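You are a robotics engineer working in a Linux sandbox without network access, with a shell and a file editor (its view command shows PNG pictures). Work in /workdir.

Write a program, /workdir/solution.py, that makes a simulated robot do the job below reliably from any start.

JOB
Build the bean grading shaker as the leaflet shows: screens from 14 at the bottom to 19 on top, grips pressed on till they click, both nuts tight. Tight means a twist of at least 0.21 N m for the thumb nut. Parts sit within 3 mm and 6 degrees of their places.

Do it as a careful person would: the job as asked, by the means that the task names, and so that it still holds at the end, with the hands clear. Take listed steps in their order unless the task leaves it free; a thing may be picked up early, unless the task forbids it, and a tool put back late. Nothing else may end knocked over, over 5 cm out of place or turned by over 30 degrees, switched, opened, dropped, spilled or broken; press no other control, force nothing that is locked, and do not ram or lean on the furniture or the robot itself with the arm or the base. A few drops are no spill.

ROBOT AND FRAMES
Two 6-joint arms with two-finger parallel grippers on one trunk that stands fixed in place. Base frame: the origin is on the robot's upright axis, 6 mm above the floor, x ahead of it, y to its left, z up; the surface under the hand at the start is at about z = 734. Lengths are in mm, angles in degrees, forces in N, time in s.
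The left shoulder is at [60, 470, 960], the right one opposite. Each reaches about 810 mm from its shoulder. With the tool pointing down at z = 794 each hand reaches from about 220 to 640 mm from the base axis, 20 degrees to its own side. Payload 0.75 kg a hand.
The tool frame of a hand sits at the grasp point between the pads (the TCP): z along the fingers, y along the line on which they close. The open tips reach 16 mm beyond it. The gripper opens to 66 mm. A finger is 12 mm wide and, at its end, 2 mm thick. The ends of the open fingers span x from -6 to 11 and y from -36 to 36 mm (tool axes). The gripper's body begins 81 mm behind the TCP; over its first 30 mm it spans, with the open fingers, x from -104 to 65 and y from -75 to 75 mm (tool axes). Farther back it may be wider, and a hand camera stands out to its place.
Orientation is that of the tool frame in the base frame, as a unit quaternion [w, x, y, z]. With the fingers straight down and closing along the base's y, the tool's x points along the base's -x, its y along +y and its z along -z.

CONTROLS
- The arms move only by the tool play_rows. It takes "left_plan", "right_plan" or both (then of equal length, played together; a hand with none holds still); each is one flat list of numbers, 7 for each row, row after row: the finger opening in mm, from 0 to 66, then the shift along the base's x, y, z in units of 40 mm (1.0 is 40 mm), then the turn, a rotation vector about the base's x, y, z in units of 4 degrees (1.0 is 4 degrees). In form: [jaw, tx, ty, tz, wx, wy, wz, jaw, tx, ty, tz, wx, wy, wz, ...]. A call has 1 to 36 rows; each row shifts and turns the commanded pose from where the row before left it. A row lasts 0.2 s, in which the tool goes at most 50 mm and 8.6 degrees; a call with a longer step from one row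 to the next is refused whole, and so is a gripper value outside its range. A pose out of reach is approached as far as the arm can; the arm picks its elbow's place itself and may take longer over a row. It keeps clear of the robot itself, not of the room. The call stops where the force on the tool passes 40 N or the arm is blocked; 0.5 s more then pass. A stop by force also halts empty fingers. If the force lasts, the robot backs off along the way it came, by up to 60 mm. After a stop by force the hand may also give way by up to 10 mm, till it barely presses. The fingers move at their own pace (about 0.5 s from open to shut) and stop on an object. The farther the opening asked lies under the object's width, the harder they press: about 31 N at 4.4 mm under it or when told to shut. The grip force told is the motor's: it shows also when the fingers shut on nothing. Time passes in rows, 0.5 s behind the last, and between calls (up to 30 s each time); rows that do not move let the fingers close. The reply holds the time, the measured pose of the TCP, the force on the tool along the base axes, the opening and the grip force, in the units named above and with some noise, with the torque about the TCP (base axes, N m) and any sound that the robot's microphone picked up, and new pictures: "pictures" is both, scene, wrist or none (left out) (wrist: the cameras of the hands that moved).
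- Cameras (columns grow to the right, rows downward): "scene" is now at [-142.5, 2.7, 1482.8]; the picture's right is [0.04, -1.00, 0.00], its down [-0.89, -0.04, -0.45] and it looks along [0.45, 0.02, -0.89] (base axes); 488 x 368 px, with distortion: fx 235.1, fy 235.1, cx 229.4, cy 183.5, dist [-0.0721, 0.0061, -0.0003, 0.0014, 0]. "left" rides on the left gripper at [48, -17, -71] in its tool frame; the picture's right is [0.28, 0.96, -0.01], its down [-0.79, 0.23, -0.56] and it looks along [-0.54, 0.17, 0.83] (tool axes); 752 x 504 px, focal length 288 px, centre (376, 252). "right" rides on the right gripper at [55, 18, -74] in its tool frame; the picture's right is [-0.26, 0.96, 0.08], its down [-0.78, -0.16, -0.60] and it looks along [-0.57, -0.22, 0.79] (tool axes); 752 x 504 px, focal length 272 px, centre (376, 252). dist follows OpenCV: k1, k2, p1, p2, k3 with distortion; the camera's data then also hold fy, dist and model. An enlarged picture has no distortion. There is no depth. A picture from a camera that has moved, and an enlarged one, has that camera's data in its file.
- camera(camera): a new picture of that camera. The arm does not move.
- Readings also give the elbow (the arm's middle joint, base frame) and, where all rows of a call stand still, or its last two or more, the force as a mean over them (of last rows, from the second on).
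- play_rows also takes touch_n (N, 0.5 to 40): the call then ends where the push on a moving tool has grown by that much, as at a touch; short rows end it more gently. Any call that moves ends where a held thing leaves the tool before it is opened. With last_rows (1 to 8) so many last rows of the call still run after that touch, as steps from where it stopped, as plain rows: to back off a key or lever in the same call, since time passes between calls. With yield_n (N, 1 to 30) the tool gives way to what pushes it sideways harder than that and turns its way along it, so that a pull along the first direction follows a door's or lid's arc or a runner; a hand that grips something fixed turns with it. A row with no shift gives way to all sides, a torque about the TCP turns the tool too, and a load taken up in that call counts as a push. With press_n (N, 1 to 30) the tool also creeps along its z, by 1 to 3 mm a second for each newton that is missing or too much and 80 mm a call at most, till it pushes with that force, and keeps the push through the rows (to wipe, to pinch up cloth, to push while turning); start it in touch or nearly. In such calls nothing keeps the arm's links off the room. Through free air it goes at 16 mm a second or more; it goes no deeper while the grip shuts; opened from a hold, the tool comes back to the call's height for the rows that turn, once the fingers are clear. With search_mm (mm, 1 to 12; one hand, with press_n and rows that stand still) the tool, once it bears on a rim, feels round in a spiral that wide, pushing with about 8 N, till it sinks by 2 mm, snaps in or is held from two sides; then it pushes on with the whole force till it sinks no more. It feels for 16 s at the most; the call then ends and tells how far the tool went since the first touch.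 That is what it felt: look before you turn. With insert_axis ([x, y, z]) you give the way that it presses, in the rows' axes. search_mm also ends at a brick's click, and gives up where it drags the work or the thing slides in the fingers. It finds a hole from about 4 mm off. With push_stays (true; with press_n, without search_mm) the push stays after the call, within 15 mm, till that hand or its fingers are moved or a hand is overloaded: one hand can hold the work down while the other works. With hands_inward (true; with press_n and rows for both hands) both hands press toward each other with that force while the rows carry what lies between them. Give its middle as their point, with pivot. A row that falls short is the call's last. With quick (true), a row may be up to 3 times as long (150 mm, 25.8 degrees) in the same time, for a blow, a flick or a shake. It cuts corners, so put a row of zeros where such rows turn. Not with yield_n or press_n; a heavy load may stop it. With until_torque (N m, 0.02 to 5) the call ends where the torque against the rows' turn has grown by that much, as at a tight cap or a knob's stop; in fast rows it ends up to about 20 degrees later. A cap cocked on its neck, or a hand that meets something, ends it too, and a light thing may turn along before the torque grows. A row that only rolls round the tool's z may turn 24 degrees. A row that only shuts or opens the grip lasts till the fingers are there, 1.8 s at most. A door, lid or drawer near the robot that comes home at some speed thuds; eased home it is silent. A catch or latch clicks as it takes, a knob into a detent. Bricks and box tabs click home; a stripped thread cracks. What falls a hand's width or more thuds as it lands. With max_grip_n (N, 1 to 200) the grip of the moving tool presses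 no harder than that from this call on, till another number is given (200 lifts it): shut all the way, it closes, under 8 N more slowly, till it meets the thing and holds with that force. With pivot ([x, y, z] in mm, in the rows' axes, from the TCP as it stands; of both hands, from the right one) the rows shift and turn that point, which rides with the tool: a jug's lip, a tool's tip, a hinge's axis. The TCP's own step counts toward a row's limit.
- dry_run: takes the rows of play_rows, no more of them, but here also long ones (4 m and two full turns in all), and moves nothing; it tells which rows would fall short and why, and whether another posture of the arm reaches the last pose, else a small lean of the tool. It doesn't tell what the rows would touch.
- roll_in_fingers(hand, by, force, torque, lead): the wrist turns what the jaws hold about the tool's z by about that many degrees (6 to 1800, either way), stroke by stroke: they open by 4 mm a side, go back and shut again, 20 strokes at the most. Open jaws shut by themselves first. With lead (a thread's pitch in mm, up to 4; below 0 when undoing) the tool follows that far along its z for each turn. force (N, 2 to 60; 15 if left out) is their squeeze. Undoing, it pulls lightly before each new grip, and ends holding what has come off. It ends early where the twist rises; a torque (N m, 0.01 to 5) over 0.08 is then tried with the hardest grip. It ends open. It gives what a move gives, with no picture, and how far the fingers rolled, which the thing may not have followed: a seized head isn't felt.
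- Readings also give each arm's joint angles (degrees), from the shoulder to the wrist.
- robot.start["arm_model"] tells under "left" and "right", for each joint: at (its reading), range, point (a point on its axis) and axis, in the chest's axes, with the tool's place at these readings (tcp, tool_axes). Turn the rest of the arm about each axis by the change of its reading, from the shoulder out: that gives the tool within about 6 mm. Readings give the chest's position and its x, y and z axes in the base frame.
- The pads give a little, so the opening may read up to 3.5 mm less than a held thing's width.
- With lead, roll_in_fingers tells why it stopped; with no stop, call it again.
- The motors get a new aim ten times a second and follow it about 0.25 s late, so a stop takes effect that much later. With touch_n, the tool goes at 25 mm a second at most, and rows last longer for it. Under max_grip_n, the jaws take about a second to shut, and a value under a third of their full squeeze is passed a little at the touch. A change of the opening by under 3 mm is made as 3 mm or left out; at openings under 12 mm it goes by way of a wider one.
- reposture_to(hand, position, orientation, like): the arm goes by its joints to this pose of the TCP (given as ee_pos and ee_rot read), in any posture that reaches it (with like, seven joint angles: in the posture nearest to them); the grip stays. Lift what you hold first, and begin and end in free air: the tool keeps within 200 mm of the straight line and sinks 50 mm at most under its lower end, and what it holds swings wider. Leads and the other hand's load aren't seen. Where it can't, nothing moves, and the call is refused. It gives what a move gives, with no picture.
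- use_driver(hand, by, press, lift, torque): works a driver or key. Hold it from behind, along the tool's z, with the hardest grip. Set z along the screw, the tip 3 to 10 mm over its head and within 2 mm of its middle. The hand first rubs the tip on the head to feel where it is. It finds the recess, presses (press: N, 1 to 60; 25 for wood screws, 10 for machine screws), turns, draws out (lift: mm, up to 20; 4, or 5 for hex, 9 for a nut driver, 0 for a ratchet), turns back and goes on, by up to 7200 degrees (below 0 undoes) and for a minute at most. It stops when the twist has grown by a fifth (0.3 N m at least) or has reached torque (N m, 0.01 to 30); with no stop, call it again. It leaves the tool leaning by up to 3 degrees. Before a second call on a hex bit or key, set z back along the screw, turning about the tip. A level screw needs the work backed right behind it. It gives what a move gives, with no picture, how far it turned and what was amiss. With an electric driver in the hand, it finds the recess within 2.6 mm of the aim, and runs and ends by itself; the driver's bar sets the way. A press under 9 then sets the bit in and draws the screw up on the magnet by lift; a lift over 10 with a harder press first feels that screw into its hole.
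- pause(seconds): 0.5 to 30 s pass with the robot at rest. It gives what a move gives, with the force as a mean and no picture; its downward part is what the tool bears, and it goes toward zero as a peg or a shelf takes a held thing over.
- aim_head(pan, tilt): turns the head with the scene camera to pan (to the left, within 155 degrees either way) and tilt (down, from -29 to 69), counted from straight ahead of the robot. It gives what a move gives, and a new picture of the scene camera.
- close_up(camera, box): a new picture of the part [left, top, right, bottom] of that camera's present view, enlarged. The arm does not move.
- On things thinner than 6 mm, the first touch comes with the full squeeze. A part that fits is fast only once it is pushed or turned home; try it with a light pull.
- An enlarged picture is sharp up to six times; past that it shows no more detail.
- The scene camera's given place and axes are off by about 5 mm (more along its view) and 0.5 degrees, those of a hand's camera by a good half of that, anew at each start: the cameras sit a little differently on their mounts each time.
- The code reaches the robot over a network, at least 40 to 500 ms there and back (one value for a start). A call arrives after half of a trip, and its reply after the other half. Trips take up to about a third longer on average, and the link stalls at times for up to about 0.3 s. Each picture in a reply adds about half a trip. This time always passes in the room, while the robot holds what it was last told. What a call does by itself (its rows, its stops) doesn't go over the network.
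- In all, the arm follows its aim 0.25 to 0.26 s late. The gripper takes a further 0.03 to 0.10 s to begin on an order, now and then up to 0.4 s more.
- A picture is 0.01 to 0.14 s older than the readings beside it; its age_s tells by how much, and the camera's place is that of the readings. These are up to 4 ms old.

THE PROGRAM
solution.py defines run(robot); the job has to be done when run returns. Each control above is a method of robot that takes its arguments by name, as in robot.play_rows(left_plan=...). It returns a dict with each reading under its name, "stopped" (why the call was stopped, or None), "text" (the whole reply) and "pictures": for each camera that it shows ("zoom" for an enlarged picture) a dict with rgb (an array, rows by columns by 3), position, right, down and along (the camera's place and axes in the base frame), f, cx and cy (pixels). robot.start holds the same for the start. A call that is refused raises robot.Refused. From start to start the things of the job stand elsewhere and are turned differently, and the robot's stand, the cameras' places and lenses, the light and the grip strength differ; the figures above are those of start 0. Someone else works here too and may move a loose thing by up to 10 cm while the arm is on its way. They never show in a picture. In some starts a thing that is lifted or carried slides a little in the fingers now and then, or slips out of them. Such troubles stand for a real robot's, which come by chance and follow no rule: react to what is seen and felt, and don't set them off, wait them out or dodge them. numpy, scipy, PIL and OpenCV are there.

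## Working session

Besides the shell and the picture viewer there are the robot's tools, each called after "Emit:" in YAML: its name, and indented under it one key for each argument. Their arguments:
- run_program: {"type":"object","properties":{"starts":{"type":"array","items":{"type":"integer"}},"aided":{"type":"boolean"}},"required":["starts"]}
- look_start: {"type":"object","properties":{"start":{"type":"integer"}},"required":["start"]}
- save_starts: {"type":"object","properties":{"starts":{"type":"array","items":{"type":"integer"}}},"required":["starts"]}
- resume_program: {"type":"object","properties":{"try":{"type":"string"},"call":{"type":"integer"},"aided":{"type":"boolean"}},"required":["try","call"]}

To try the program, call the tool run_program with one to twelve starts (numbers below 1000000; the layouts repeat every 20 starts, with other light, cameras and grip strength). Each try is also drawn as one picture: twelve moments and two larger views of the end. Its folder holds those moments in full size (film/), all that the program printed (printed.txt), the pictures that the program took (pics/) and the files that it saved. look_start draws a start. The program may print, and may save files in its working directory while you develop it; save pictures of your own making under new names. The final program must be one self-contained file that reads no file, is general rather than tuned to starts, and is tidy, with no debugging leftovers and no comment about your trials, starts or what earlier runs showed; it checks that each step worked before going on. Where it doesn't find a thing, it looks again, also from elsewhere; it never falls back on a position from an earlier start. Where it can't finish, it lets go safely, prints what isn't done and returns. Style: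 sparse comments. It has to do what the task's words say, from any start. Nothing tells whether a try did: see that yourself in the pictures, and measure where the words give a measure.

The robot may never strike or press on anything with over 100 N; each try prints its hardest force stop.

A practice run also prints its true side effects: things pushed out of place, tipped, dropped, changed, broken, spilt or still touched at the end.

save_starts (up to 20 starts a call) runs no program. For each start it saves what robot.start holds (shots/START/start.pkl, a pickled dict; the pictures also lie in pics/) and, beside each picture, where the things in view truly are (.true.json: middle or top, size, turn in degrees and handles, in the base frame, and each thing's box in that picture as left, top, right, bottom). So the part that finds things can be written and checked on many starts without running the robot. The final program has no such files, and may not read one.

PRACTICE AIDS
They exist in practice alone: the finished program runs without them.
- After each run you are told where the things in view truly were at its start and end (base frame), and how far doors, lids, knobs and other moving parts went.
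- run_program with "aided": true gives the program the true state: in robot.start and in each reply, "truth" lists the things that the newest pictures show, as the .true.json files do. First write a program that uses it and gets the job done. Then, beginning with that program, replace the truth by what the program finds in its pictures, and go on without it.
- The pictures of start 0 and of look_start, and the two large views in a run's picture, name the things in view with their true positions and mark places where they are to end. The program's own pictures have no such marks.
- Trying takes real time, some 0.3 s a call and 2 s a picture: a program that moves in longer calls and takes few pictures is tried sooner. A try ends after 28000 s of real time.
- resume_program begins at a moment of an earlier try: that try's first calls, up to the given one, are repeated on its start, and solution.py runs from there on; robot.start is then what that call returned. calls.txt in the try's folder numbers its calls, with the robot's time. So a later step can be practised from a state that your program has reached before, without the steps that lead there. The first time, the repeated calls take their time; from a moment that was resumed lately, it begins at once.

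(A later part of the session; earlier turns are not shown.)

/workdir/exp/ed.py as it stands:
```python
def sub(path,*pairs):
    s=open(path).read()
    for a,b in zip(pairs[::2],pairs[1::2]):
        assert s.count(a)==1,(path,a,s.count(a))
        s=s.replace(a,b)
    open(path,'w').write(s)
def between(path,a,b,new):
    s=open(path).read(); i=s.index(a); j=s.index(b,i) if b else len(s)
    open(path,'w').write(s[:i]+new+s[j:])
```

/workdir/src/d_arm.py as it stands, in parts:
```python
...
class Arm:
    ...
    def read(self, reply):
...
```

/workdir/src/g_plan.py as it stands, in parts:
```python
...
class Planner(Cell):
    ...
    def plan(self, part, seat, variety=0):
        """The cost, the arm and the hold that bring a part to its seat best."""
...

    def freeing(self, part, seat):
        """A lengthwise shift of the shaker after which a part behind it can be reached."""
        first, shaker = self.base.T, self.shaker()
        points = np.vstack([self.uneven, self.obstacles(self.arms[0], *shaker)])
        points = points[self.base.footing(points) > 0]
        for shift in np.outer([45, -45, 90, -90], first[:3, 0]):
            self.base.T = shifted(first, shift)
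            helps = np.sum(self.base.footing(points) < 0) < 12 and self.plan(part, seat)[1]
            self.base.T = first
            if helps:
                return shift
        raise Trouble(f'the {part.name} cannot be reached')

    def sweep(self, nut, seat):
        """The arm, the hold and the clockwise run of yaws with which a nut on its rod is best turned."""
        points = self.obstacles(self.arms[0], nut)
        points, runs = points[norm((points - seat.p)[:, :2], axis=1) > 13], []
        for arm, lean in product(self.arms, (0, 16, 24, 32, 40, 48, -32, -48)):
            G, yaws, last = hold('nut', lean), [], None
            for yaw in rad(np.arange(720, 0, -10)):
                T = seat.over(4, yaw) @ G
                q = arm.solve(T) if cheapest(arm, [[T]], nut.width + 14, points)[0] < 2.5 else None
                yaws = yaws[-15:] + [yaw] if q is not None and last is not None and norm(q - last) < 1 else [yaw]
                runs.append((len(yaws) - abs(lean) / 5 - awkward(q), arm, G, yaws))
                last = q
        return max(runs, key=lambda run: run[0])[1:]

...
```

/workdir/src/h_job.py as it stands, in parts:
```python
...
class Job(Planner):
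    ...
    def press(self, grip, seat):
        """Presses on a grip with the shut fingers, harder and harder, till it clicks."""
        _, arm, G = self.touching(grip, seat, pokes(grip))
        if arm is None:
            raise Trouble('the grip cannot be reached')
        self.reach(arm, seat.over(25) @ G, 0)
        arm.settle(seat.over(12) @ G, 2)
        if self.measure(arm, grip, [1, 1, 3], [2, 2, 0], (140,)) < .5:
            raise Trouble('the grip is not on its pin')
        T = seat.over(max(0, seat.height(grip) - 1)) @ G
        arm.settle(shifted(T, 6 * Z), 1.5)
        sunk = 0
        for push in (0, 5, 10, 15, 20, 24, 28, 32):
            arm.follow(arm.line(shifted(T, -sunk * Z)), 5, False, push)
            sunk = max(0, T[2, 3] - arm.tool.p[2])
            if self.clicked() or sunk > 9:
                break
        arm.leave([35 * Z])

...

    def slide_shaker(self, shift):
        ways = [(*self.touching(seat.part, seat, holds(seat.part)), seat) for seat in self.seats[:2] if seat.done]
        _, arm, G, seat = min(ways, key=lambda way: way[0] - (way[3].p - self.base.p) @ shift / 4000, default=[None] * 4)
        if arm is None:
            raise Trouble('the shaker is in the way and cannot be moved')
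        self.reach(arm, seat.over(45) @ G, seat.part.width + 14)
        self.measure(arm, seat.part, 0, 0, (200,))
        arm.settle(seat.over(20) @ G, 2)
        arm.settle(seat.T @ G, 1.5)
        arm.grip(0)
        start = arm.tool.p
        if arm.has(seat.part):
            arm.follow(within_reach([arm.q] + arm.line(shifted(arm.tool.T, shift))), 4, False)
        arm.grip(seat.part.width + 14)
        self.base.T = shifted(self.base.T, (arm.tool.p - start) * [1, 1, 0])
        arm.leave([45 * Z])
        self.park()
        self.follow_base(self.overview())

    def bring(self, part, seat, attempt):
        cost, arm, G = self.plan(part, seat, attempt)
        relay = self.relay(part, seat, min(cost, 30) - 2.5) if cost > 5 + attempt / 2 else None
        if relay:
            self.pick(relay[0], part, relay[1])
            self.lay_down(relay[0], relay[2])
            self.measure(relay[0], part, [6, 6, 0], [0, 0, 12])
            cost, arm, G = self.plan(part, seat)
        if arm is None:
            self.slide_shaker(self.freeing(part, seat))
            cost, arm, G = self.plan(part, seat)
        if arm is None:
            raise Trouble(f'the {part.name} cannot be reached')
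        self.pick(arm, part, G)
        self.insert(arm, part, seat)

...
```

```bash
cd /workdir && cat mk.sh exp/dev.py exp/trace.py exp/full.py exp/sum.sh exp/ed.py; ls runs
```

```text
cat src/*.py exp/dev.py exp/trace.py exp/$1.py > solution.py && python3 -m py_compile solution.py


import pickle,time,traceback,copy,os
np.set_printoptions(precision=2,suppress=True,linewidth=190)
def draw(view,bodies,others,k=2,spacing=4):
    im=cv2.resize(view.rgb[...,::-1],None,fx=k,fy=k,interpolation=cv2.INTER_CUBIC)
    for b in bodies:
        P,uv,n=outline(view,b,others,spacing)
        for u in uv: cv2.circle(im,tuple(int(v) for v in ((u+.5)*k-.5)*16),12,(255,0,255),-1,cv2.LINE_AA,4)
    return im
def extra(r):
    return [l for l in r['text'].split('\n') if not l.startswith(('left_','right_','chest','head pan','time','left joints','right joints'))]
def f1(v,n=1): return '['+' '.join(f'{x:.{n}f}' for x in np.ravel(v))+']'

import builtins
LOG=open('log.txt','w'); BRIEF=[]
def log(*a): builtins.print(*a,file=LOG,flush=True)
def f1(v,n=1): return ('['+' '.join(f'{x:.{n}f}' for x in np.ravel(v))+']').replace('-0.0 ','0 ').replace('0.0 ','0 ') if n!=1 else '['+' '.join('0' if abs(x)<.05 else f'{x:.1f}' for x in np.ravel(v))+']'
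TRUTH=[]
def true(name,p):
    ts=sorted([t for t in TRUTH if name in t['name']],key=lambda t:norm(np.array(t['centre'])-p))
    return f"{f1(ts[0]['centre'],0)} yaw {ts[0]['yaw']} tilt {ts[0]['tilt']}" if ts else '?'
class Spy:
    def __init__(s,r,n=0): s.r=r; s.n=n; s.start=r.start; s.Refused=r.Refused; s.t=0; s.pics=0
    def __getattr__(s,k):
        if k.startswith('__'): raise AttributeError(k)
        def f(**kw):
            try: out=getattr(s.r,k)(**kw)
            except s.Refused as e: log('REFUSED',k,e); raise
            s.n+=1; s.t=out.get('time',s.t); s.pics+=len(out.get('pictures',()))
            if out.get('truth') and out.get('pictures'): TRUTH[:]=out['truth']
            e=[l for l in extra(out) if not l.startswith(('Picture','picture','done','Done','ok','stops so far'))] if k not in('camera','close_up') else []
            if e and 'torque grew' not in e[0] or len(e)>1: log(f'#{s.n} NOTE {k}',[x[:170] for x in e],*([[out.get(a+b) for b in ('_gripper_width','_ee_pos')] for a in SHOULDER if a+'_plan' in kw] if out['stopped'] else []))
            return out
        return f
J=[None]; T00=time.time(); VIEWS=[]
def wrap_(cls,name,after=None,before=None):
    old=getattr(cls,name)
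    def new(self,*a,**k):
        if before: before(self,*a,**k)
        out=old(self,*a,**k)
        if after: after(self,out,*a,**k)
        return out
    setattr(cls,name,new)
def stamp(): return f'#{J[0].robot.n}'
def rel(A,B): return f1(B[:3,3]-A[:3,3])+f1(deg(rotvec(B[:3,:3]@A[:3,:3].T)))
def t_init(s,*a):
    Exception.__init__(s,*a); 'torque grew' in str(a[0]) or log(stamp(),'TROUBLE',str(a[0])[:70],'<'+'<'.join([f.name for f in traceback.extract_stack()[::-1] if f.name not in('new','t_init')][:5]))
Trouble.__init__=t_init
def gc0(c):
    import sys
    if not isinstance(sys.exc_info()[1],Trouble): log('TROUBLE ERROR',traceback.format_exc())
wrap_(Job,'get_clear',None,gc0)
wrap_(Cell,'__init__',None,lambda c,r:(J.__setitem__(0,c),setattr(c,'robot',r)))
wrap_(Cell,'hand_view',lambda c,v,*a,**k:VIEWS.append(v)); wrap_(Cell,'enlarge',lambda c,v,*a,**k:VIEWS.append(v))
PRE={}
def at_seat(c,part):
    seats=[s for s in c.seats if s.name==part.name and norm((s.p-part.p)[:2])<30]
    return ['SEAT',f1(part.p-seats[0].p),f1(deg(part.T[:2,2]))] if seats else []
def dump(c,part,arm=None):
    ims=[cv2.resize(draw(v,c.parts,c.parts,1,6),(int(v.size[0]*504/v.size[1]),504)) for v in VIEWS]
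    if not ims: return
    cv2.imwrite(f'o{c.robot.n:04d}.jpg',np.hstack(ims),[1,90])
    pickle.dump(dict(scale=c.scale,pre=PRE,parts=[(p.kind,p.name,p.colour,p.T) for p in c.parts],i=c.parts.index(part),links=[(l.T,[s.corners for s in l.shapes]) for l in c.links],side=arm and arm.side,q=arm and arm.q,
        views=[(cv2.imencode('.png',v.rgb)[1],v.f,v.centre,v.T) for v in VIEWS]),open(f'o{c.robot.n:04d}.pkl','wb'))
def m0(c,arm,part,*a,**k): VIEWS.clear(); PRE.update(tool=arm.tool.T,part=part.local,base=c.base.T,world=[(p.kind,p.name,p.colour,p.T) for p in c.parts])
def m1(c,out,arm,part,*a,**k):
    P0=PRE['part'] if part.parent is None else part.parent.T@PRE['part']
    log(stamp(),f'see {out:.2f} tool',rel(PRE['tool'],arm.tool.T),'part',rel(P0,part.T),'base',f1((c.base.p-PRE['base'][:3,3])[:2]),*at_seat(c,part),true('nut',part.middle) if part.kind=='nut' and TRUTH else '')
    if out<.9 or len(VIEWS)>1: dump(c,part,arm)
wrap_(Cell,'measure',m1,m0)
def si1(c,out,part,seat):
    log(stamp(),'SITS',out,*at_seat(c,part),[round(support([(v,part)],c.parts,1.8)[0],2).item() for v in VIEWS if support([(v,part)],c.parts,1.8)[1]],true('',part.middle)); dump(c,part)
wrap_(Job,'sits',si1,lambda *a:VIEWS.clear())
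wrap_(Cell,'overview',lambda c,v:PRE.update(ov=None) or OV.__setitem__(0,v)); OV=[None]
def r1(c,out,*a):
    new=[(p.name,f1(p.p,0),round(deg(np.arccos(p.T[2,2].clip(-1,1))))) for p in c.parts if p not in RV]; gone=[p.name for p in RV if p not in c.parts]; VIEWS.clear()
    if new or gone or norm(c.base.p-PRE['b'])>1:
        log(stamp(),'REVIEW gone',gone,'new',new,'base',f1(c.base.p-PRE['b'])); cv2.imwrite(f'r{c.robot.n:04d}.jpg',draw(OV[0],c.parts,c.parts,1,5),[1,92])
RV=[]
wrap_(Cell,'review',r1,lambda c,v:RV.__setitem__(slice(None),c.parts))
wrap_(Cell,'follow_base',lambda c,o,v:log(stamp(),'  base',f1(c.base.p-PRE['b']),'%.2f'%support([(v,p) for p in c.shaker()],c.parts,1.8)[0]),lambda c,v:PRE.update(b=c.base.p))
wrap_(Arm,'stroke',lambda a,o,ps,tq,j:log(stamp(),' stroke',len(ps),tq,o[:60]))
def f_after(a,out,path,pace=25,free=True,push=0,**k):
    if not free: log(stamp(),' push',push,'miss',rel(a.place(path[-1]),a.tool.T),'F',f1(a.force,0),f't6 {a.moment@a.tool.T[:3,2]/a.tool.T[2,2]:.2f}','w',a.width)
wrap_(Arm,'follow',f_after)
def s0(a,*x,**k): PRE['n']=a.robot.n
def s1(a,out,T,within=1,*x,**k):
    if within<1.3 and a.robot.n>PRE['n']: log(stamp(),' settle',a.robot.n-PRE['n'],rel(T,a.tool.T),'q',f1(deg(a.q),0),f'b {abs(deg(a.bias)).max():.1f}')
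wrap_(Arm,'settle',s1,s0)
wrap_(Arm,'grip',lambda a,o,w,*k: w==0 and log(stamp(),' shut',a.width,a.reply[a.side+'_finger_force']))
def lean_of(G): return f'{deg(np.arccos(-G[2,2]))*np.sign(-G[2,0]):.0f}'
wrap_(Job,'pick',None,lambda c,a,p,G,*x:log(stamp(),'PICK',f1(p.p[:2],0),a.side[0],lean_of(G)+'aside'*bool(p.radius<20 and abs(inv(G)[1,3])>5)))
wrap_(Planner,'sweep',lambda c,o,*a:log(stamp(),'SWEEP',o[0].side[0],lean_of(o[1]),len(o[2])))
def save(c,seat):
    log(stamp(),'STEP',c.seats.index(seat),seat.name,f'(t{c.robot.t:.0f} w{time.time()-T00:.0f} pics {c.robot.pics} base {f1(c.base.p[:2])})')
    v=c.first[0]
    pickle.dump(dict(n=c.robot.n,scale=c.scale,parts=[(p.kind,p.name,p.colour,p.T,p.parent is not None) for p in c.parts],seats=[c.parts.index(s.part) if s.part else -1 for s in c.seats],head=c.head.T,whole=dict(c.whole),clutter=(c.clutter,c.uneven),
        first=(cv2.imencode('.jpg',v.rgb,[1,97])[1],v.f,v.centre,c.first[1]),
        arms=[dict(aim=a.aim,error=a.error,jaw=a.jaw,bias=a.bias,mount=a.mount,reply={k:v for k,v in a.reply.items() if k!='pictures'},sightings=[(q,v.T,C) for q,v,C in a.sightings]) for a in c.arms],start=dict(c.robot.start)),open(f'step{c.seats.index(seat)}.pkl','wb'))
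wrap_(Job,'mount',None,save)
def restore(robot,path):
    d=pickle.load(open(path,'rb'))
    class Fake:
        start=d['start']; Refused=KeyError
        def reposture_to(s,**k): return s.start
    c=Job(Fake()); c.robot=Spy(robot or Fake(),d['n']); c.robot.start=d['start']; c.scale=d['scale']; c.head=Frame(d['head']); c.whole=d['whole']; c.clutter,c.uneven=d['clutter']
    c.parts=[Part(k,n,col,c.scale,T) for k,n,col,T,_ in d['parts']]; c.base=[p for p in c.parts if p.kind=='base'][0]; c.seats=seats_on(c.base)
    if 'first' in d:
        im,f,ce,pl=d['first']; c.first=(View(dict(rgb=cv2.imdecode(im,1),f=f,cx=ce[0]+.5,cy=ce[1]+.5),c.head),pl)
    for s,i in zip(c.seats,d['seats']):
        if i>=0: s.part=c.parts[i]; s.part.attach(c.base); s.done=True
    for a,e in zip(c.arms,d['arms']):
        a.robot=c.robot; a.aim,a.error,a.jaw,a.bias=e['aim'],e['error'],e['jaw'],e['bias']; a.sightings=[(q,Frame(T),C) for q,T,C in e['sightings']]; a.calibrate(); a.read(e['reply'])
    return c
def sv1(c,out):
    log(stamp(),'SURVEY',len(c.parts),f'scale {c.scale:.4f}',[len(a.sightings) for a in c.arms]); cv2.imwrite('survey.jpg',draw(c.first[0],c.parts,c.parts,1,5),[1,92])
wrap_(Job,'survey',sv1)
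_run=run
def run(robot):
    _run(Spy(robot)); c=J[0]
    log(stamp(),'END',sum(bool(s.part) for s in c.seats),f'(t{c.robot.t:.0f} w{time.time()-T00:.0f})')
    if c.base: cv2.imwrite('end.jpg',c.enlarge(c.base.middle,330).rgb[...,::-1])
for d in "$@"; do echo "== $d"; grep -E "STEP|TROUBLE|PICK|NOTE|REFUSED|REVIEW|SITS False|SWEEP|SURVEY|END|Error" $d/log.txt | grep -v "heard: snap" | sed -E 's/^(#[0-9]+) STEP ([0-9]+).*/|\2\1/; s/^#[0-9]+ PICK \[[^]]*\] //; s/NOTE play_rows //' | cut -c1-170 | tr '\n' ' '; echo; done
def sub(path,*pairs):
    s=open(path).read()
    for a,b in zip(pairs[::2],pairs[1::2]):
        assert s.count(a)==1,(path,a,s.count(a))
        s=s.replace(a,b)
    open(path,'w').write(s)
def between(path,a,b,new):
    s=open(path).read(); i=s.index(a); j=s.index(b,i) if b else len(s)
    open(path,'w').write(s[:i]+new+s[j:])
002_start0
003_start0
004_start0
004_start1
005_start0
005_start1
005_start13
006_start20
007_start10
007_start11
007_start2
007_start3
007_start4
007_start5
007_start6
007_start7
007_start8
007_start9
008_start12
008_start13
008_start14
008_start15
008_start16
008_start17
008_start18
008_start19
008_start20
008_start21
009_start20
010_start20
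011_start20
012_start20
012_start21
013_start20
014_start20
015_start20
016_start21
017_start21
017_start7
018_start7
019_start13
019_start20
019_start21
019_start7
020_start21
021_start21
022_start22
022_start26
022_start34
023_start22
024_start34
```

```bash
cd /workdir && cp -r src /tmp/src_v3 && python3 - <<'E'
exec(open('exp/ed.py').read())
between('src/h_job.py','    def slide_shaker','    def bring','')
sub('src/h_job.py','''        if arm is None:
            self.slide_shaker(self.freeing(part, seat))
            cost, arm, G = self.plan(part, seat)
''','')
between('src/g_plan.py','    def freeing','    def sweep','')
E
sh mk.sh full && python3 -m pyflakes src/h_job.py 2>/dev/null | head -3; df -h /workdir | tail -1
```

```text
/dev/vda        252G  4.7G   77G   6% /
```

Emit:
run_program:
  starts: [23,24,25,28,29,30,31,35]
  aided: true

```text
start 23: the program ran to its end; ended at 4172 s after 1792 calls; force stops 4, the hardest at 45 N; side effects: sc nut1 on the floor; picture: runs/025_start23/film.png
truly, at the start (base frame, mm): catch pan middle [349.0, -172.0, 766.0], turned -68.0 degrees; blue grading screen middle [589.0, 189.0, 766.0], turned -113.0 degrees; red grading screen middle [386.0, -356.0, 766.0], turned 17.0 degrees; yellow grading screen middle [558.0, 55.0, 766.0], turned 79.0 degrees; green grading screen middle [577.0, -69.0, 766.0], turned -106.0 degrees; black grading screen middle [495.0, 324.0, 766.0], turned -72.0 degrees; white grading screen middle [493.0, -172.0, 766.0], turned -100.0 degrees; shaker lid middle [349.0, 233.0, 765.0], turned -83.0 degrees; clamp bar middle [315.0, 71.0, 763.0], turned -107.0 degrees; rubber buffer middle [603.0, 308.0, 757.0], turned 146.0 degrees; rubber buffer middle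 [567.0, -303.0, 757.0], turned -99.0 degrees; thumb nut middle [581.0, 385.0, 757.0], turned -14.0 degrees; shaker grip middle [457.0, 406.0, 764.0], turned 4.0 degrees; thumb nut middle [526.0, -304.0, 757.0], turned -90.0 degrees; shaker grip middle [280.0, -330.0, 764.0], turned -85.0 degrees; shaker base middle [424.0, 21.0, 892.0], turned -92.0 degrees
truly, at the end (base frame, mm): catch pan middle [439.0, 26.0, 785.0], turned -28.0 degrees; blue grading screen middle [440.0, 26.0, 813.0], turned -96.0 degrees; red grading screen middle [440.0, 27.0, 840.0], turned 151.0 degrees; yellow grading screen middle [440.0, 26.0, 868.0], turned 166.0 degrees; green grading screen middle [439.0, 25.0, 895.0], turned -166.0 degrees; black grading screen middle [438.0, 25.0, 923.0], turned -146.0 degrees; white grading screen middle [438.0, 24.0, 950.0], turned 173.0 degrees; shaker lid middle [438.0, 24.0, 976.0], turned 66.0 degrees; clamp bar middle [438.0, 25.0, 1000.0], turned -98.0 degrees; rubber buffer middle [448.0, 93.0, 1014.0], turned 55.0 degrees; rubber buffer middle [430.0, -40.0, 1014.0], turned -74.0 degrees; shaker grip middle [452.0, 127.0, 791.0], turned 66.0 degrees; thumb nut middle [447.0, 92.0, 1030.0], turned -145.0 degrees; shaker grip middle [425.0, -75.0, 791.0], turned 65.0 degrees; stirring paddle middle [318.0, 476.0, 774.0], turned -92.0 degrees; stirring paddle middle [408.0, 483.0, 774.0], turned -93.0 degrees
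Stopped: the thumb nut could not be mounted: the thumb nut is not where it was. Not mounted: thumb nut.

start 24: the program ran to its end; ended at 3506 s after 1788 calls; force stops 0; side effects: none; picture: runs/025_start24/film.png
truly, at the start (base frame, mm): catch pan middle [320.0, -316.0, 766.0], turned -71.0 degrees; blue grading screen middle [622.0, 79.0, 766.0], turned 150.0 degrees; red grading screen middle [459.0, -437.0, 766.0], turned -82.0 degrees; yellow grading screen middle [588.0, -76.0, 766.0], turned -100.0 degrees; green grading screen middle [579.0, -204.0, 766.0], turned -112.0 degrees; black grading screen middle [460.0, 226.0, 766.0], turned 81.0 degrees; white grading screen middle [521.0, -336.0, 766.0], turned -97.0 degrees; shaker lid middle [393.0, 76.0, 764.0], turned -87.0 degrees; clamp bar middle [344.0, -118.0, 763.0], turned 100.0 degrees; rubber buffer middle [563.0, 196.0, 756.0], turned -166.0 degrees; rubber buffer middle [554.0, -422.0, 756.0], turned 110.0 degrees; thumb nut middle [624.0, 196.0, 756.0], turned -92.0 degrees; shaker grip middle [339.0, 172.0, 763.0], turned 36.0 degrees; thumb nut middle [628.0, -412.0, 756.0], turned 46.0 degrees; shaker grip middle [323.0, -516.0, 763.0], turned -119.0 degrees; shaker base middle [439.0, -131.0, 891.0], turned -95.0 degrees
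truly, at the end (base frame, mm): catch pan middle [547.0, -345.0, 784.0], turned -15.0 degrees; blue grading screen middle [548.0, -346.0, 812.0], turned 143.0 degrees; red grading screen middle [548.0, -347.0, 840.0], turned -21.0 degrees; yellow grading screen middle [549.0, -348.0, 867.0], turned 133.0 degrees; green grading screen middle [548.0, -347.0, 895.0], turned 145.0 degrees; black grading screen middle [549.0, -347.0, 923.0], turned -4.0 degrees; white grading screen middle [549.0, -347.0, 951.0], turned -11.0 degrees; shaker lid middle [549.0, -347.0, 976.0], turned -147.0 degrees; clamp bar middle [546.0, -345.0, 1000.0], turned -126.0 degrees; rubber buffer middle [585.0, -291.0, 1015.0], turned -162.0 degrees; rubber buffer middle [508.0, -399.0, 1015.0], turned 74.0 degrees; thumb nut middle [586.0, -290.0, 1031.0], turned -85.0 degrees; shaker grip middle [607.0, -261.0, 790.0], turned 55.0 degrees; thumb nut middle [507.0, -400.0, 1031.0], turned 41.0 degrees; shaker grip middle [487.0, -429.0, 790.0], turned -52.0 degrees; stirring paddle middle [339.0, 489.0, 772.0], turned -68.0 degrees
Stopped: the thumb nut could not be mounted: the thumb nut is not on its rod. Not mounted: thumb nut.

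start 25: the program ran to its end; ended at 3425 s after 1442 calls; force stops 0; side effects: sc nut2 on the floor; picture: runs/025_start25/film.png
truly, at the start (base frame, mm): catch pan middle [296.0, -230.0, 748.0], turned 62.0 degrees; blue grading screen middle [545.0, 180.0, 748.0], turned -93.0 degrees; red grading screen middle [408.0, -318.0, 748.0], turned 50.0 degrees; yellow grading screen middle [579.0, 48.0, 748.0], turned 69.0 degrees; green grading screen middle [589.0, -99.0, 748.0], turned -177.0 degrees; black grading screen middle [405.0, 323.0, 748.0], turned -119.0 degrees; white grading screen middle [511.0, -222.0, 748.0], turned -88.0 degrees; shaker lid middle [430.0, 209.0, 746.0], turned -111.0 degrees; clamp bar middle [298.0, -10.0, 745.0], turned 107.0 degrees; rubber buffer middle [631.0, 107.0, 739.0], turned 124.0 degrees; rubber buffer middle [307.0, -140.0, 739.0], turned -98.0 degrees; thumb nut middle [554.0, 313.0, 739.0], turned 116.0 degrees; shaker grip middle [514.0, 394.0, 746.0], turned 62.0 degrees; thumb nut middle [493.0, -371.0, 739.0], turned -15.0 degrees; shaker grip middle [267.0, -346.0, 746.0], turned -104.0 degrees; shaker base middle [432.0, -6.0, 866.0], turned -102.0 degrees
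truly, at the end (base frame, mm): catch pan middle [448.0, -4.0, 766.0], turned 104.0 degrees; blue grading screen middle [448.0, -3.0, 791.0], turned -98.0 degrees; red grading screen middle [447.0, -2.0, 817.0], turned -101.0 degrees; yellow grading screen middle [447.0, -2.0, 843.0], turned 153.0 degrees; green grading screen middle [446.0, -1.0, 869.0], turned 140.0 degrees; black grading screen middle [446.0, -1.0, 895.0], turned 167.0 degrees; white grading screen middle [445.0, 0.0, 921.0], turned -140.0 degrees; shaker lid middle [444.0, 0.0, 945.0], turned -1.0 degrees; clamp bar middle [447.0, -3.0, 967.0], turned 82.0 degrees; rubber buffer middle [455.0, 58.0, 981.0], turned 112.0 degrees; rubber buffer middle [440.0, -67.0, 981.0], turned -121.0 degrees; thumb nut middle [455.0, 58.0, 996.0], turned -37.0 degrees; shaker grip middle [459.0, 91.0, 771.0], turned 71.0 degrees; shaker grip middle [435.0, -100.0, 771.0], turned -68.0 degrees; stirring paddle middle [392.0, 447.0, 757.0], turned -130.0 degrees; sweeper brush middle [410.0, 539.0, 754.0], turned -99.0 degrees
Stopped: the thumb nut could not be mounted: the thumb nut is not where it was. Not mounted: thumb nut.

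start 28: the program ran to its end; ended at 1899 s after 1016 calls; force stops 0; side effects: none; picture: runs/025_start28/film.png
truly, at the start (base frame, mm): catch pan middle [325.0, -93.0, 752.0], turned -21.0 degrees; blue grading screen middle [563.0, 214.0, 752.0], turned -66.0 degrees; red grading screen middle [362.0, -238.0, 752.0], turned -89.0 degrees; yellow grading screen middle [687.0, 195.0, 752.0], turned -7.0 degrees; green grading screen middle [616.0, -55.0, 752.0], turned -125.0 degrees; black grading screen middle [528.0, 343.0, 752.0], turned 92.0 degrees; white grading screen middle [497.0, -214.0, 752.0], turned -100.0 degrees; shaker lid middle [351.0, 222.0, 750.0], turned -133.0 degrees; clamp bar middle [330.0, 93.0, 749.0], turned 85.0 degrees; rubber buffer middle [379.0, 89.0, 742.0], turned -21.0 degrees; rubber buffer middle [564.0, -345.0, 742.0], turned 90.0 degrees; thumb nut middle [689.0, 292.0, 742.0], turned 76.0 degrees; shaker grip middle [418.0, 351.0, 749.0], turned 25.0 degrees; thumb nut middle [514.0, -327.0, 742.0], turned -10.0 degrees; shaker grip middle [414.0, -347.0, 749.0], turned 18.0 degrees; shaker base middle [465.0, 11.0, 871.0], turned -97.0 degrees
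truly, at the end (base frame, mm): catch pan middle [476.0, 8.0, 770.0], turned -8.0 degrees; blue grading screen middle [476.0, 8.0, 796.0], turned -81.0 degrees; red grading screen middle [476.0, 7.0, 822.0], turned -26.0 degrees; yellow grading screen middle [476.0, 6.0, 848.0], turned -6.0 degrees; green grading screen middle [477.0, 6.0, 875.0], turned 174.0 degrees; black grading screen middle [477.0, 5.0, 901.0], turned 9.0 degrees; white grading screen middle [477.0, 5.0, 927.0], turned -176.0 degrees; shaker lid middle [477.0, 4.0, 951.0], turned 5.0 degrees; clamp bar middle [476.0, 7.0, 974.0], turned 77.0 degrees; rubber buffer middle [490.0, 69.0, 988.0], turned -152.0 degrees; rubber buffer middle [461.0, -55.0, 988.0], turned 60.0 degrees; thumb nut middle [490.0, 70.0, 1003.0], turned 28.0 degrees; shaker grip middle [497.0, 103.0, 775.0], turned -76.0 degrees; thumb nut middle [462.0, -55.0, 1005.0], turned 114.0 degrees; shaker grip middle [454.0, -88.0, 775.0], turned -132.0 degrees; stirring paddle middle [428.0, 427.0, 761.0], turned -116.0 degrees
The shaker is built.

start 29: the program ran to its end; ended at 1274 s after 710 calls; force stops 0; side effects: sc buffer1 is still touched; picture: runs/025_start29/film.png
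truly, at the start (base frame, mm): catch pan middle [322.0, 143.0, 756.0], turned -81.0 degrees; blue grading screen middle [457.0, 129.0, 756.0], turned -79.0 degrees; red grading screen middle [524.0, -374.0, 756.0], turned -86.0 degrees; yellow grading screen middle [692.0, 177.0, 756.0], turned -107.0 degrees; green grading screen middle [623.0, -85.0, 756.0], turned -174.0 degrees; black grading screen middle [424.0, 279.0, 756.0], turned -93.0 degrees; white grading screen middle [677.0, -239.0, 756.0], turned -69.0 degrees; shaker lid middle [400.0, -295.0, 754.0], turned -90.0 degrees; clamp bar middle [355.0, -103.0, 752.0], turned -73.0 degrees; rubber buffer middle [498.0, 305.0, 746.0], turned -167.0 degrees; rubber buffer middle [582.0, -275.0, 746.0], turned 113.0 degrees; thumb nut middle [571.0, 275.0, 746.0], turned -48.0 degrees; shaker grip middle [285.0, 247.0, 753.0], turned 92.0 degrees; thumb nut middle [684.0, -327.0, 746.0], turned 32.0 degrees; shaker grip middle [518.0, -276.0, 753.0], turned -84.0 degrees; wooden ribs middle [335.0, -32.0, 743.0], turned -86.0 degrees
truly, at the end (base frame, mm): catch pan middle [473.0, -62.0, 774.0], turned -144.0 degrees; blue grading screen middle [473.0, -63.0, 801.0], turned -102.0 degrees; red grading screen middle [474.0, -62.0, 828.0], turned 171.0 degrees; yellow grading screen middle [475.0, -62.0, 855.0], turned -91.0 degrees; green grading screen middle [475.0, -62.0, 881.0], turned 122.0 degrees; black grading screen middle [476.0, -61.0, 908.0], turned 172.0 degrees; white grading screen middle [476.0, -61.0, 935.0], turned -67.0 degrees; shaker lid middle [477.0, -60.0, 960.0], turned -173.0 degrees; clamp bar middle [474.0, -61.0, 983.0], turned -81.0 degrees; rubber buffer middle [341.0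, 467.0, 1071.0], turned -146.0 degrees; rubber buffer middle [582.0, -275.0, 746.0], turned 113.0 degrees; thumb nut middle [571.0, 275.0, 746.0], turned -48.0 degrees; shaker grip middle [457.0, 37.0, 780.0], turned 80.0 degrees; thumb nut middle [684.0, -327.0, 746.0], turned 32.0 degrees; shaker grip middle [490.0, -160.0, 780.0], turned -110.0 degrees; stirring paddle middle [351.0, 433.0, 763.0], turned -85.0 degrees
Stopped: the hands could not be brought clear. Not mounted: buffer, buffer, thumb nut, thumb nut.

start 30: the program ran to its end; ended at 2557 s after 1184 calls; force stops 0; side effects: none; picture: runs/025_start30/film.png
truly, at the start (base frame, mm): catch pan middle [330.0, -154.0, 756.0], turned -89.0 degrees; blue grading screen middle [479.0, 215.0, 756.0], turned -89.0 degrees; red grading screen middle [356.0, -294.0, 756.0], turned -179.0 degrees; yellow grading screen middle [574.0, 92.0, 756.0], turned -105.0 degrees; green grading screen middle [612.0, -40.0, 756.0], turned 101.0 degrees; black grading screen middle [443.0, 363.0, 756.0], turned 78.0 degrees; white grading screen middle [438.0, -168.0, 756.0], turned -105.0 degrees; shaker lid middle [349.0, 227.0, 754.0], turned -101.0 degrees; clamp bar middle [323.0, -1.0, 753.0], turned 69.0 degrees; rubber buffer middle [683.0, 209.0, 747.0], turned 70.0 degrees; rubber buffer middle [527.0, -98.0, 747.0], turned -169.0 degrees; thumb nut middle [696.0, 418.0, 747.0], turned -103.0 degrees; shaker grip middle [363.0, 443.0, 753.0], turned 63.0 degrees; thumb nut middle [538.0, -275.0, 747.0], turned -125.0 degrees; shaker grip middle [283.0, -267.0, 753.0], turned -106.0 degrees; wooden ribs middle [311.0, 18.0, 743.0], turned -96.0 degrees
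truly, at the end (base frame, mm): catch pan middle [464.0, 6.0, 774.0], turned -77.0 degrees; blue grading screen middle [463.0, 6.0, 800.0], turned 35.0 degrees; red grading screen middle [463.0, 6.0, 826.0], turned 5.0 degrees; yellow grading screen middle [462.0, 7.0, 852.0], turned -46.0 degrees; green grading screen middle [462.0, 7.0, 878.0], turned 39.0 degrees; black grading screen middle [461.0, 7.0, 904.0], turned 10.0 degrees; white grading screen middle [461.0, 7.0, 930.0], turned 145.0 degrees; shaker lid middle [460.0, 7.0, 954.0], turned 153.0 degrees; clamp bar middle [462.0, 7.0, 976.0], turned -120.0 degrees; rubber buffer middle [494.0, 61.0, 990.0], turned 17.0 degrees; rubber buffer middle [431.0, -48.0, 990.0], turned 142.0 degrees; thumb nut middle [495.0, 61.0, 1005.0], turned -36.0 degrees; shaker grip middle [512.0, 90.0, 779.0], turned 30.0 degrees; thumb nut middle [431.0, -48.0, 1005.0], turned 22.0 degrees; shaker grip middle [415.0, -77.0, 779.0], turned -110.0 degrees; stirring paddle middle [356.0, 511.0, 767.0], turned -83.0 degrees
The shaker is built.

start 31: the program ran to its end; ended at 6793 s after 2644 calls; force stops 0; side effects: none; picture: runs/025_start31/film.png
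truly, at the start (base frame, mm): catch pan middle [346.0, 75.0, 753.0], turned -79.0 degrees; blue grading screen middle [585.0, 102.0, 753.0], turned -92.0 degrees; red grading screen middle [449.0, -451.0, 753.0], turned -75.0 degrees; yellow grading screen middle [589.0, -51.0, 753.0], turned -82.0 degrees; green grading screen middle [597.0, -200.0, 753.0], turned -64.0 degrees; black grading screen middle [413.0, 231.0, 753.0], turned -123.0 degrees; white grading screen middle [506.0, -334.0, 753.0], turned -112.0 degrees; shaker lid middle [356.0, -331.0, 751.0], turned -54.0 degrees; clamp bar middle [326.0, -149.0, 749.0], turned -122.0 degrees; rubber buffer middle [721.0, 226.0, 744.0], turned 14.0 degrees; thumb nut middle [580.0, 281.0, 744.0], turned -67.0 degrees; shaker grip middle [316.0, 236.0, 751.0], turned 20.0 degrees; thumb nut middle [598.0, -339.0, 744.0], turned 126.0 degrees; shaker grip middle [294.0, -395.0, 751.0], turned 20.0 degrees; shaker base middle [430.0, -138.0, 872.0], turned -97.0 degrees; wooden ribs middle [311.0, -135.0, 740.0], turned -82.0 degrees
truly, at the end (base frame, mm): catch pan middle [437.0, -41.0, 771.0], turned -150.0 degrees; blue grading screen middle [437.0, -40.0, 797.0], turned -95.0 degrees; red grading screen middle [437.0, -39.0, 823.0], turned -23.0 degrees; yellow grading screen middle [437.0, -39.0, 849.0], turned 151.0 degrees; green grading screen middle [436.0, -39.0, 875.0], turned -167.0 degrees; black grading screen middle [436.0, -39.0, 901.0], turned 66.0 degrees; white grading screen middle [435.0, -39.0, 927.0], turned -75.0 degrees; shaker lid middle [434.0, -39.0, 951.0], turned 171.0 degrees; clamp bar middle [436.0, -41.0, 974.0], turned -125.0 degrees; rubber buffer middle [472.0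, 12.0, 988.0], turned -23.0 degrees; rubber buffer middle [401.0, -93.0, 988.0], turned 103.0 degrees; thumb nut middle [472.0, 11.0, 1003.0], turned 31.0 degrees; shaker grip middle [491.0, 39.0, 776.0], turned 67.0 degrees; thumb nut middle [598.0, -339.0, 744.0], turned 126.0 degrees; shaker grip middle [382.0, -121.0, 776.0], turned -88.0 degrees; stirring paddle middle [322.0, 498.0, 761.0], turned -86.0 degrees
Stopped: the thumb nut could not be mounted: the thumb nut is not on its rod. Not mounted: thumb nut, thumb nut.

start 35: the program ran to its end; ended at 2032 s after 1153 calls; force stops 0; side effects: none; picture: runs/025_start35/film.png
truly, at the start (base frame, mm): catch pan middle [334.0, -160.0, 757.0], turned -86.0 degrees; blue grading screen middle [437.0, 296.0, 757.0], turned -87.0 degrees; red grading screen middle [451.0, -222.0, 757.0], turned -98.0 degrees; yellow grading screen middle [586.0, 143.0, 757.0], turned -107.0 degrees; green grading screen middle [607.0, 13.0, 757.0], turned -93.0 degrees; black grading screen middle [419.0, 452.0, 757.0], turned -99.0 degrees; white grading screen middle [558.0, -115.0, 757.0], turned -115.0 degrees; shaker lid middle [317.0, 262.0, 755.0], turned -108.0 degrees; clamp bar middle [322.0, 30.0, 755.0], turned 101.0 degrees; rubber buffer middle [562.0, 328.0, 748.0], turned 155.0 degrees; rubber buffer middle [543.0, -193.0, 748.0], turned 131.0 degrees; thumb nut middle [538.0, 405.0, 748.0], turned 74.0 degrees; shaker grip middle [308.0, 416.0, 755.0], turned -179.0 degrees; thumb nut middle [418.0, -73.0, 748.0], turned 77.0 degrees; shaker grip middle [346.0, -243.0, 755.0], turned -159.0 degrees; wooden ribs middle [311.0, 46.0, 744.0], turned -86.0 degrees
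truly, at the end (base frame, mm): catch pan middle [415.0, 80.0, 775.0], turned -24.0 degrees; blue grading screen middle [415.0, 80.0, 802.0], turned 140.0 degrees; red grading screen middle [414.0, 80.0, 828.0], turned -162.0 degrees; yellow grading screen middle [413.0, 80.0, 855.0], turned -28.0 degrees; green grading screen middle [413.0, 81.0, 881.0], turned -124.0 degrees; black grading screen middle [412.0, 81.0, 908.0], turned 160.0 degrees; white grading screen middle [411.0, 81.0, 934.0], turned -164.0 degrees; shaker lid middle [411.0, 81.0, 959.0], turned 169.0 degrees; clamp bar middle [415.0, 81.0, 982.0], turned 88.0 degrees; rubber buffer middle [418.0, 145.0, 996.0], turned 65.0 degrees; rubber buffer middle [412.0, 17.0, 996.0], turned 95.0 degrees; thumb nut middle [417.0, 145.0, 1012.0], turned -88.0 degrees; shaker grip middle [418.0, 179.0, 781.0], turned 66.0 degrees; thumb nut middle [412.0, 16.0, 1011.0], turned 95.0 degrees; shaker grip middle [411.0, -18.0, 781.0], turned -83.0 degrees; stirring paddle middle [296.0, 509.0, 768.0], turned -26.0 degrees
The shaker is built.
```

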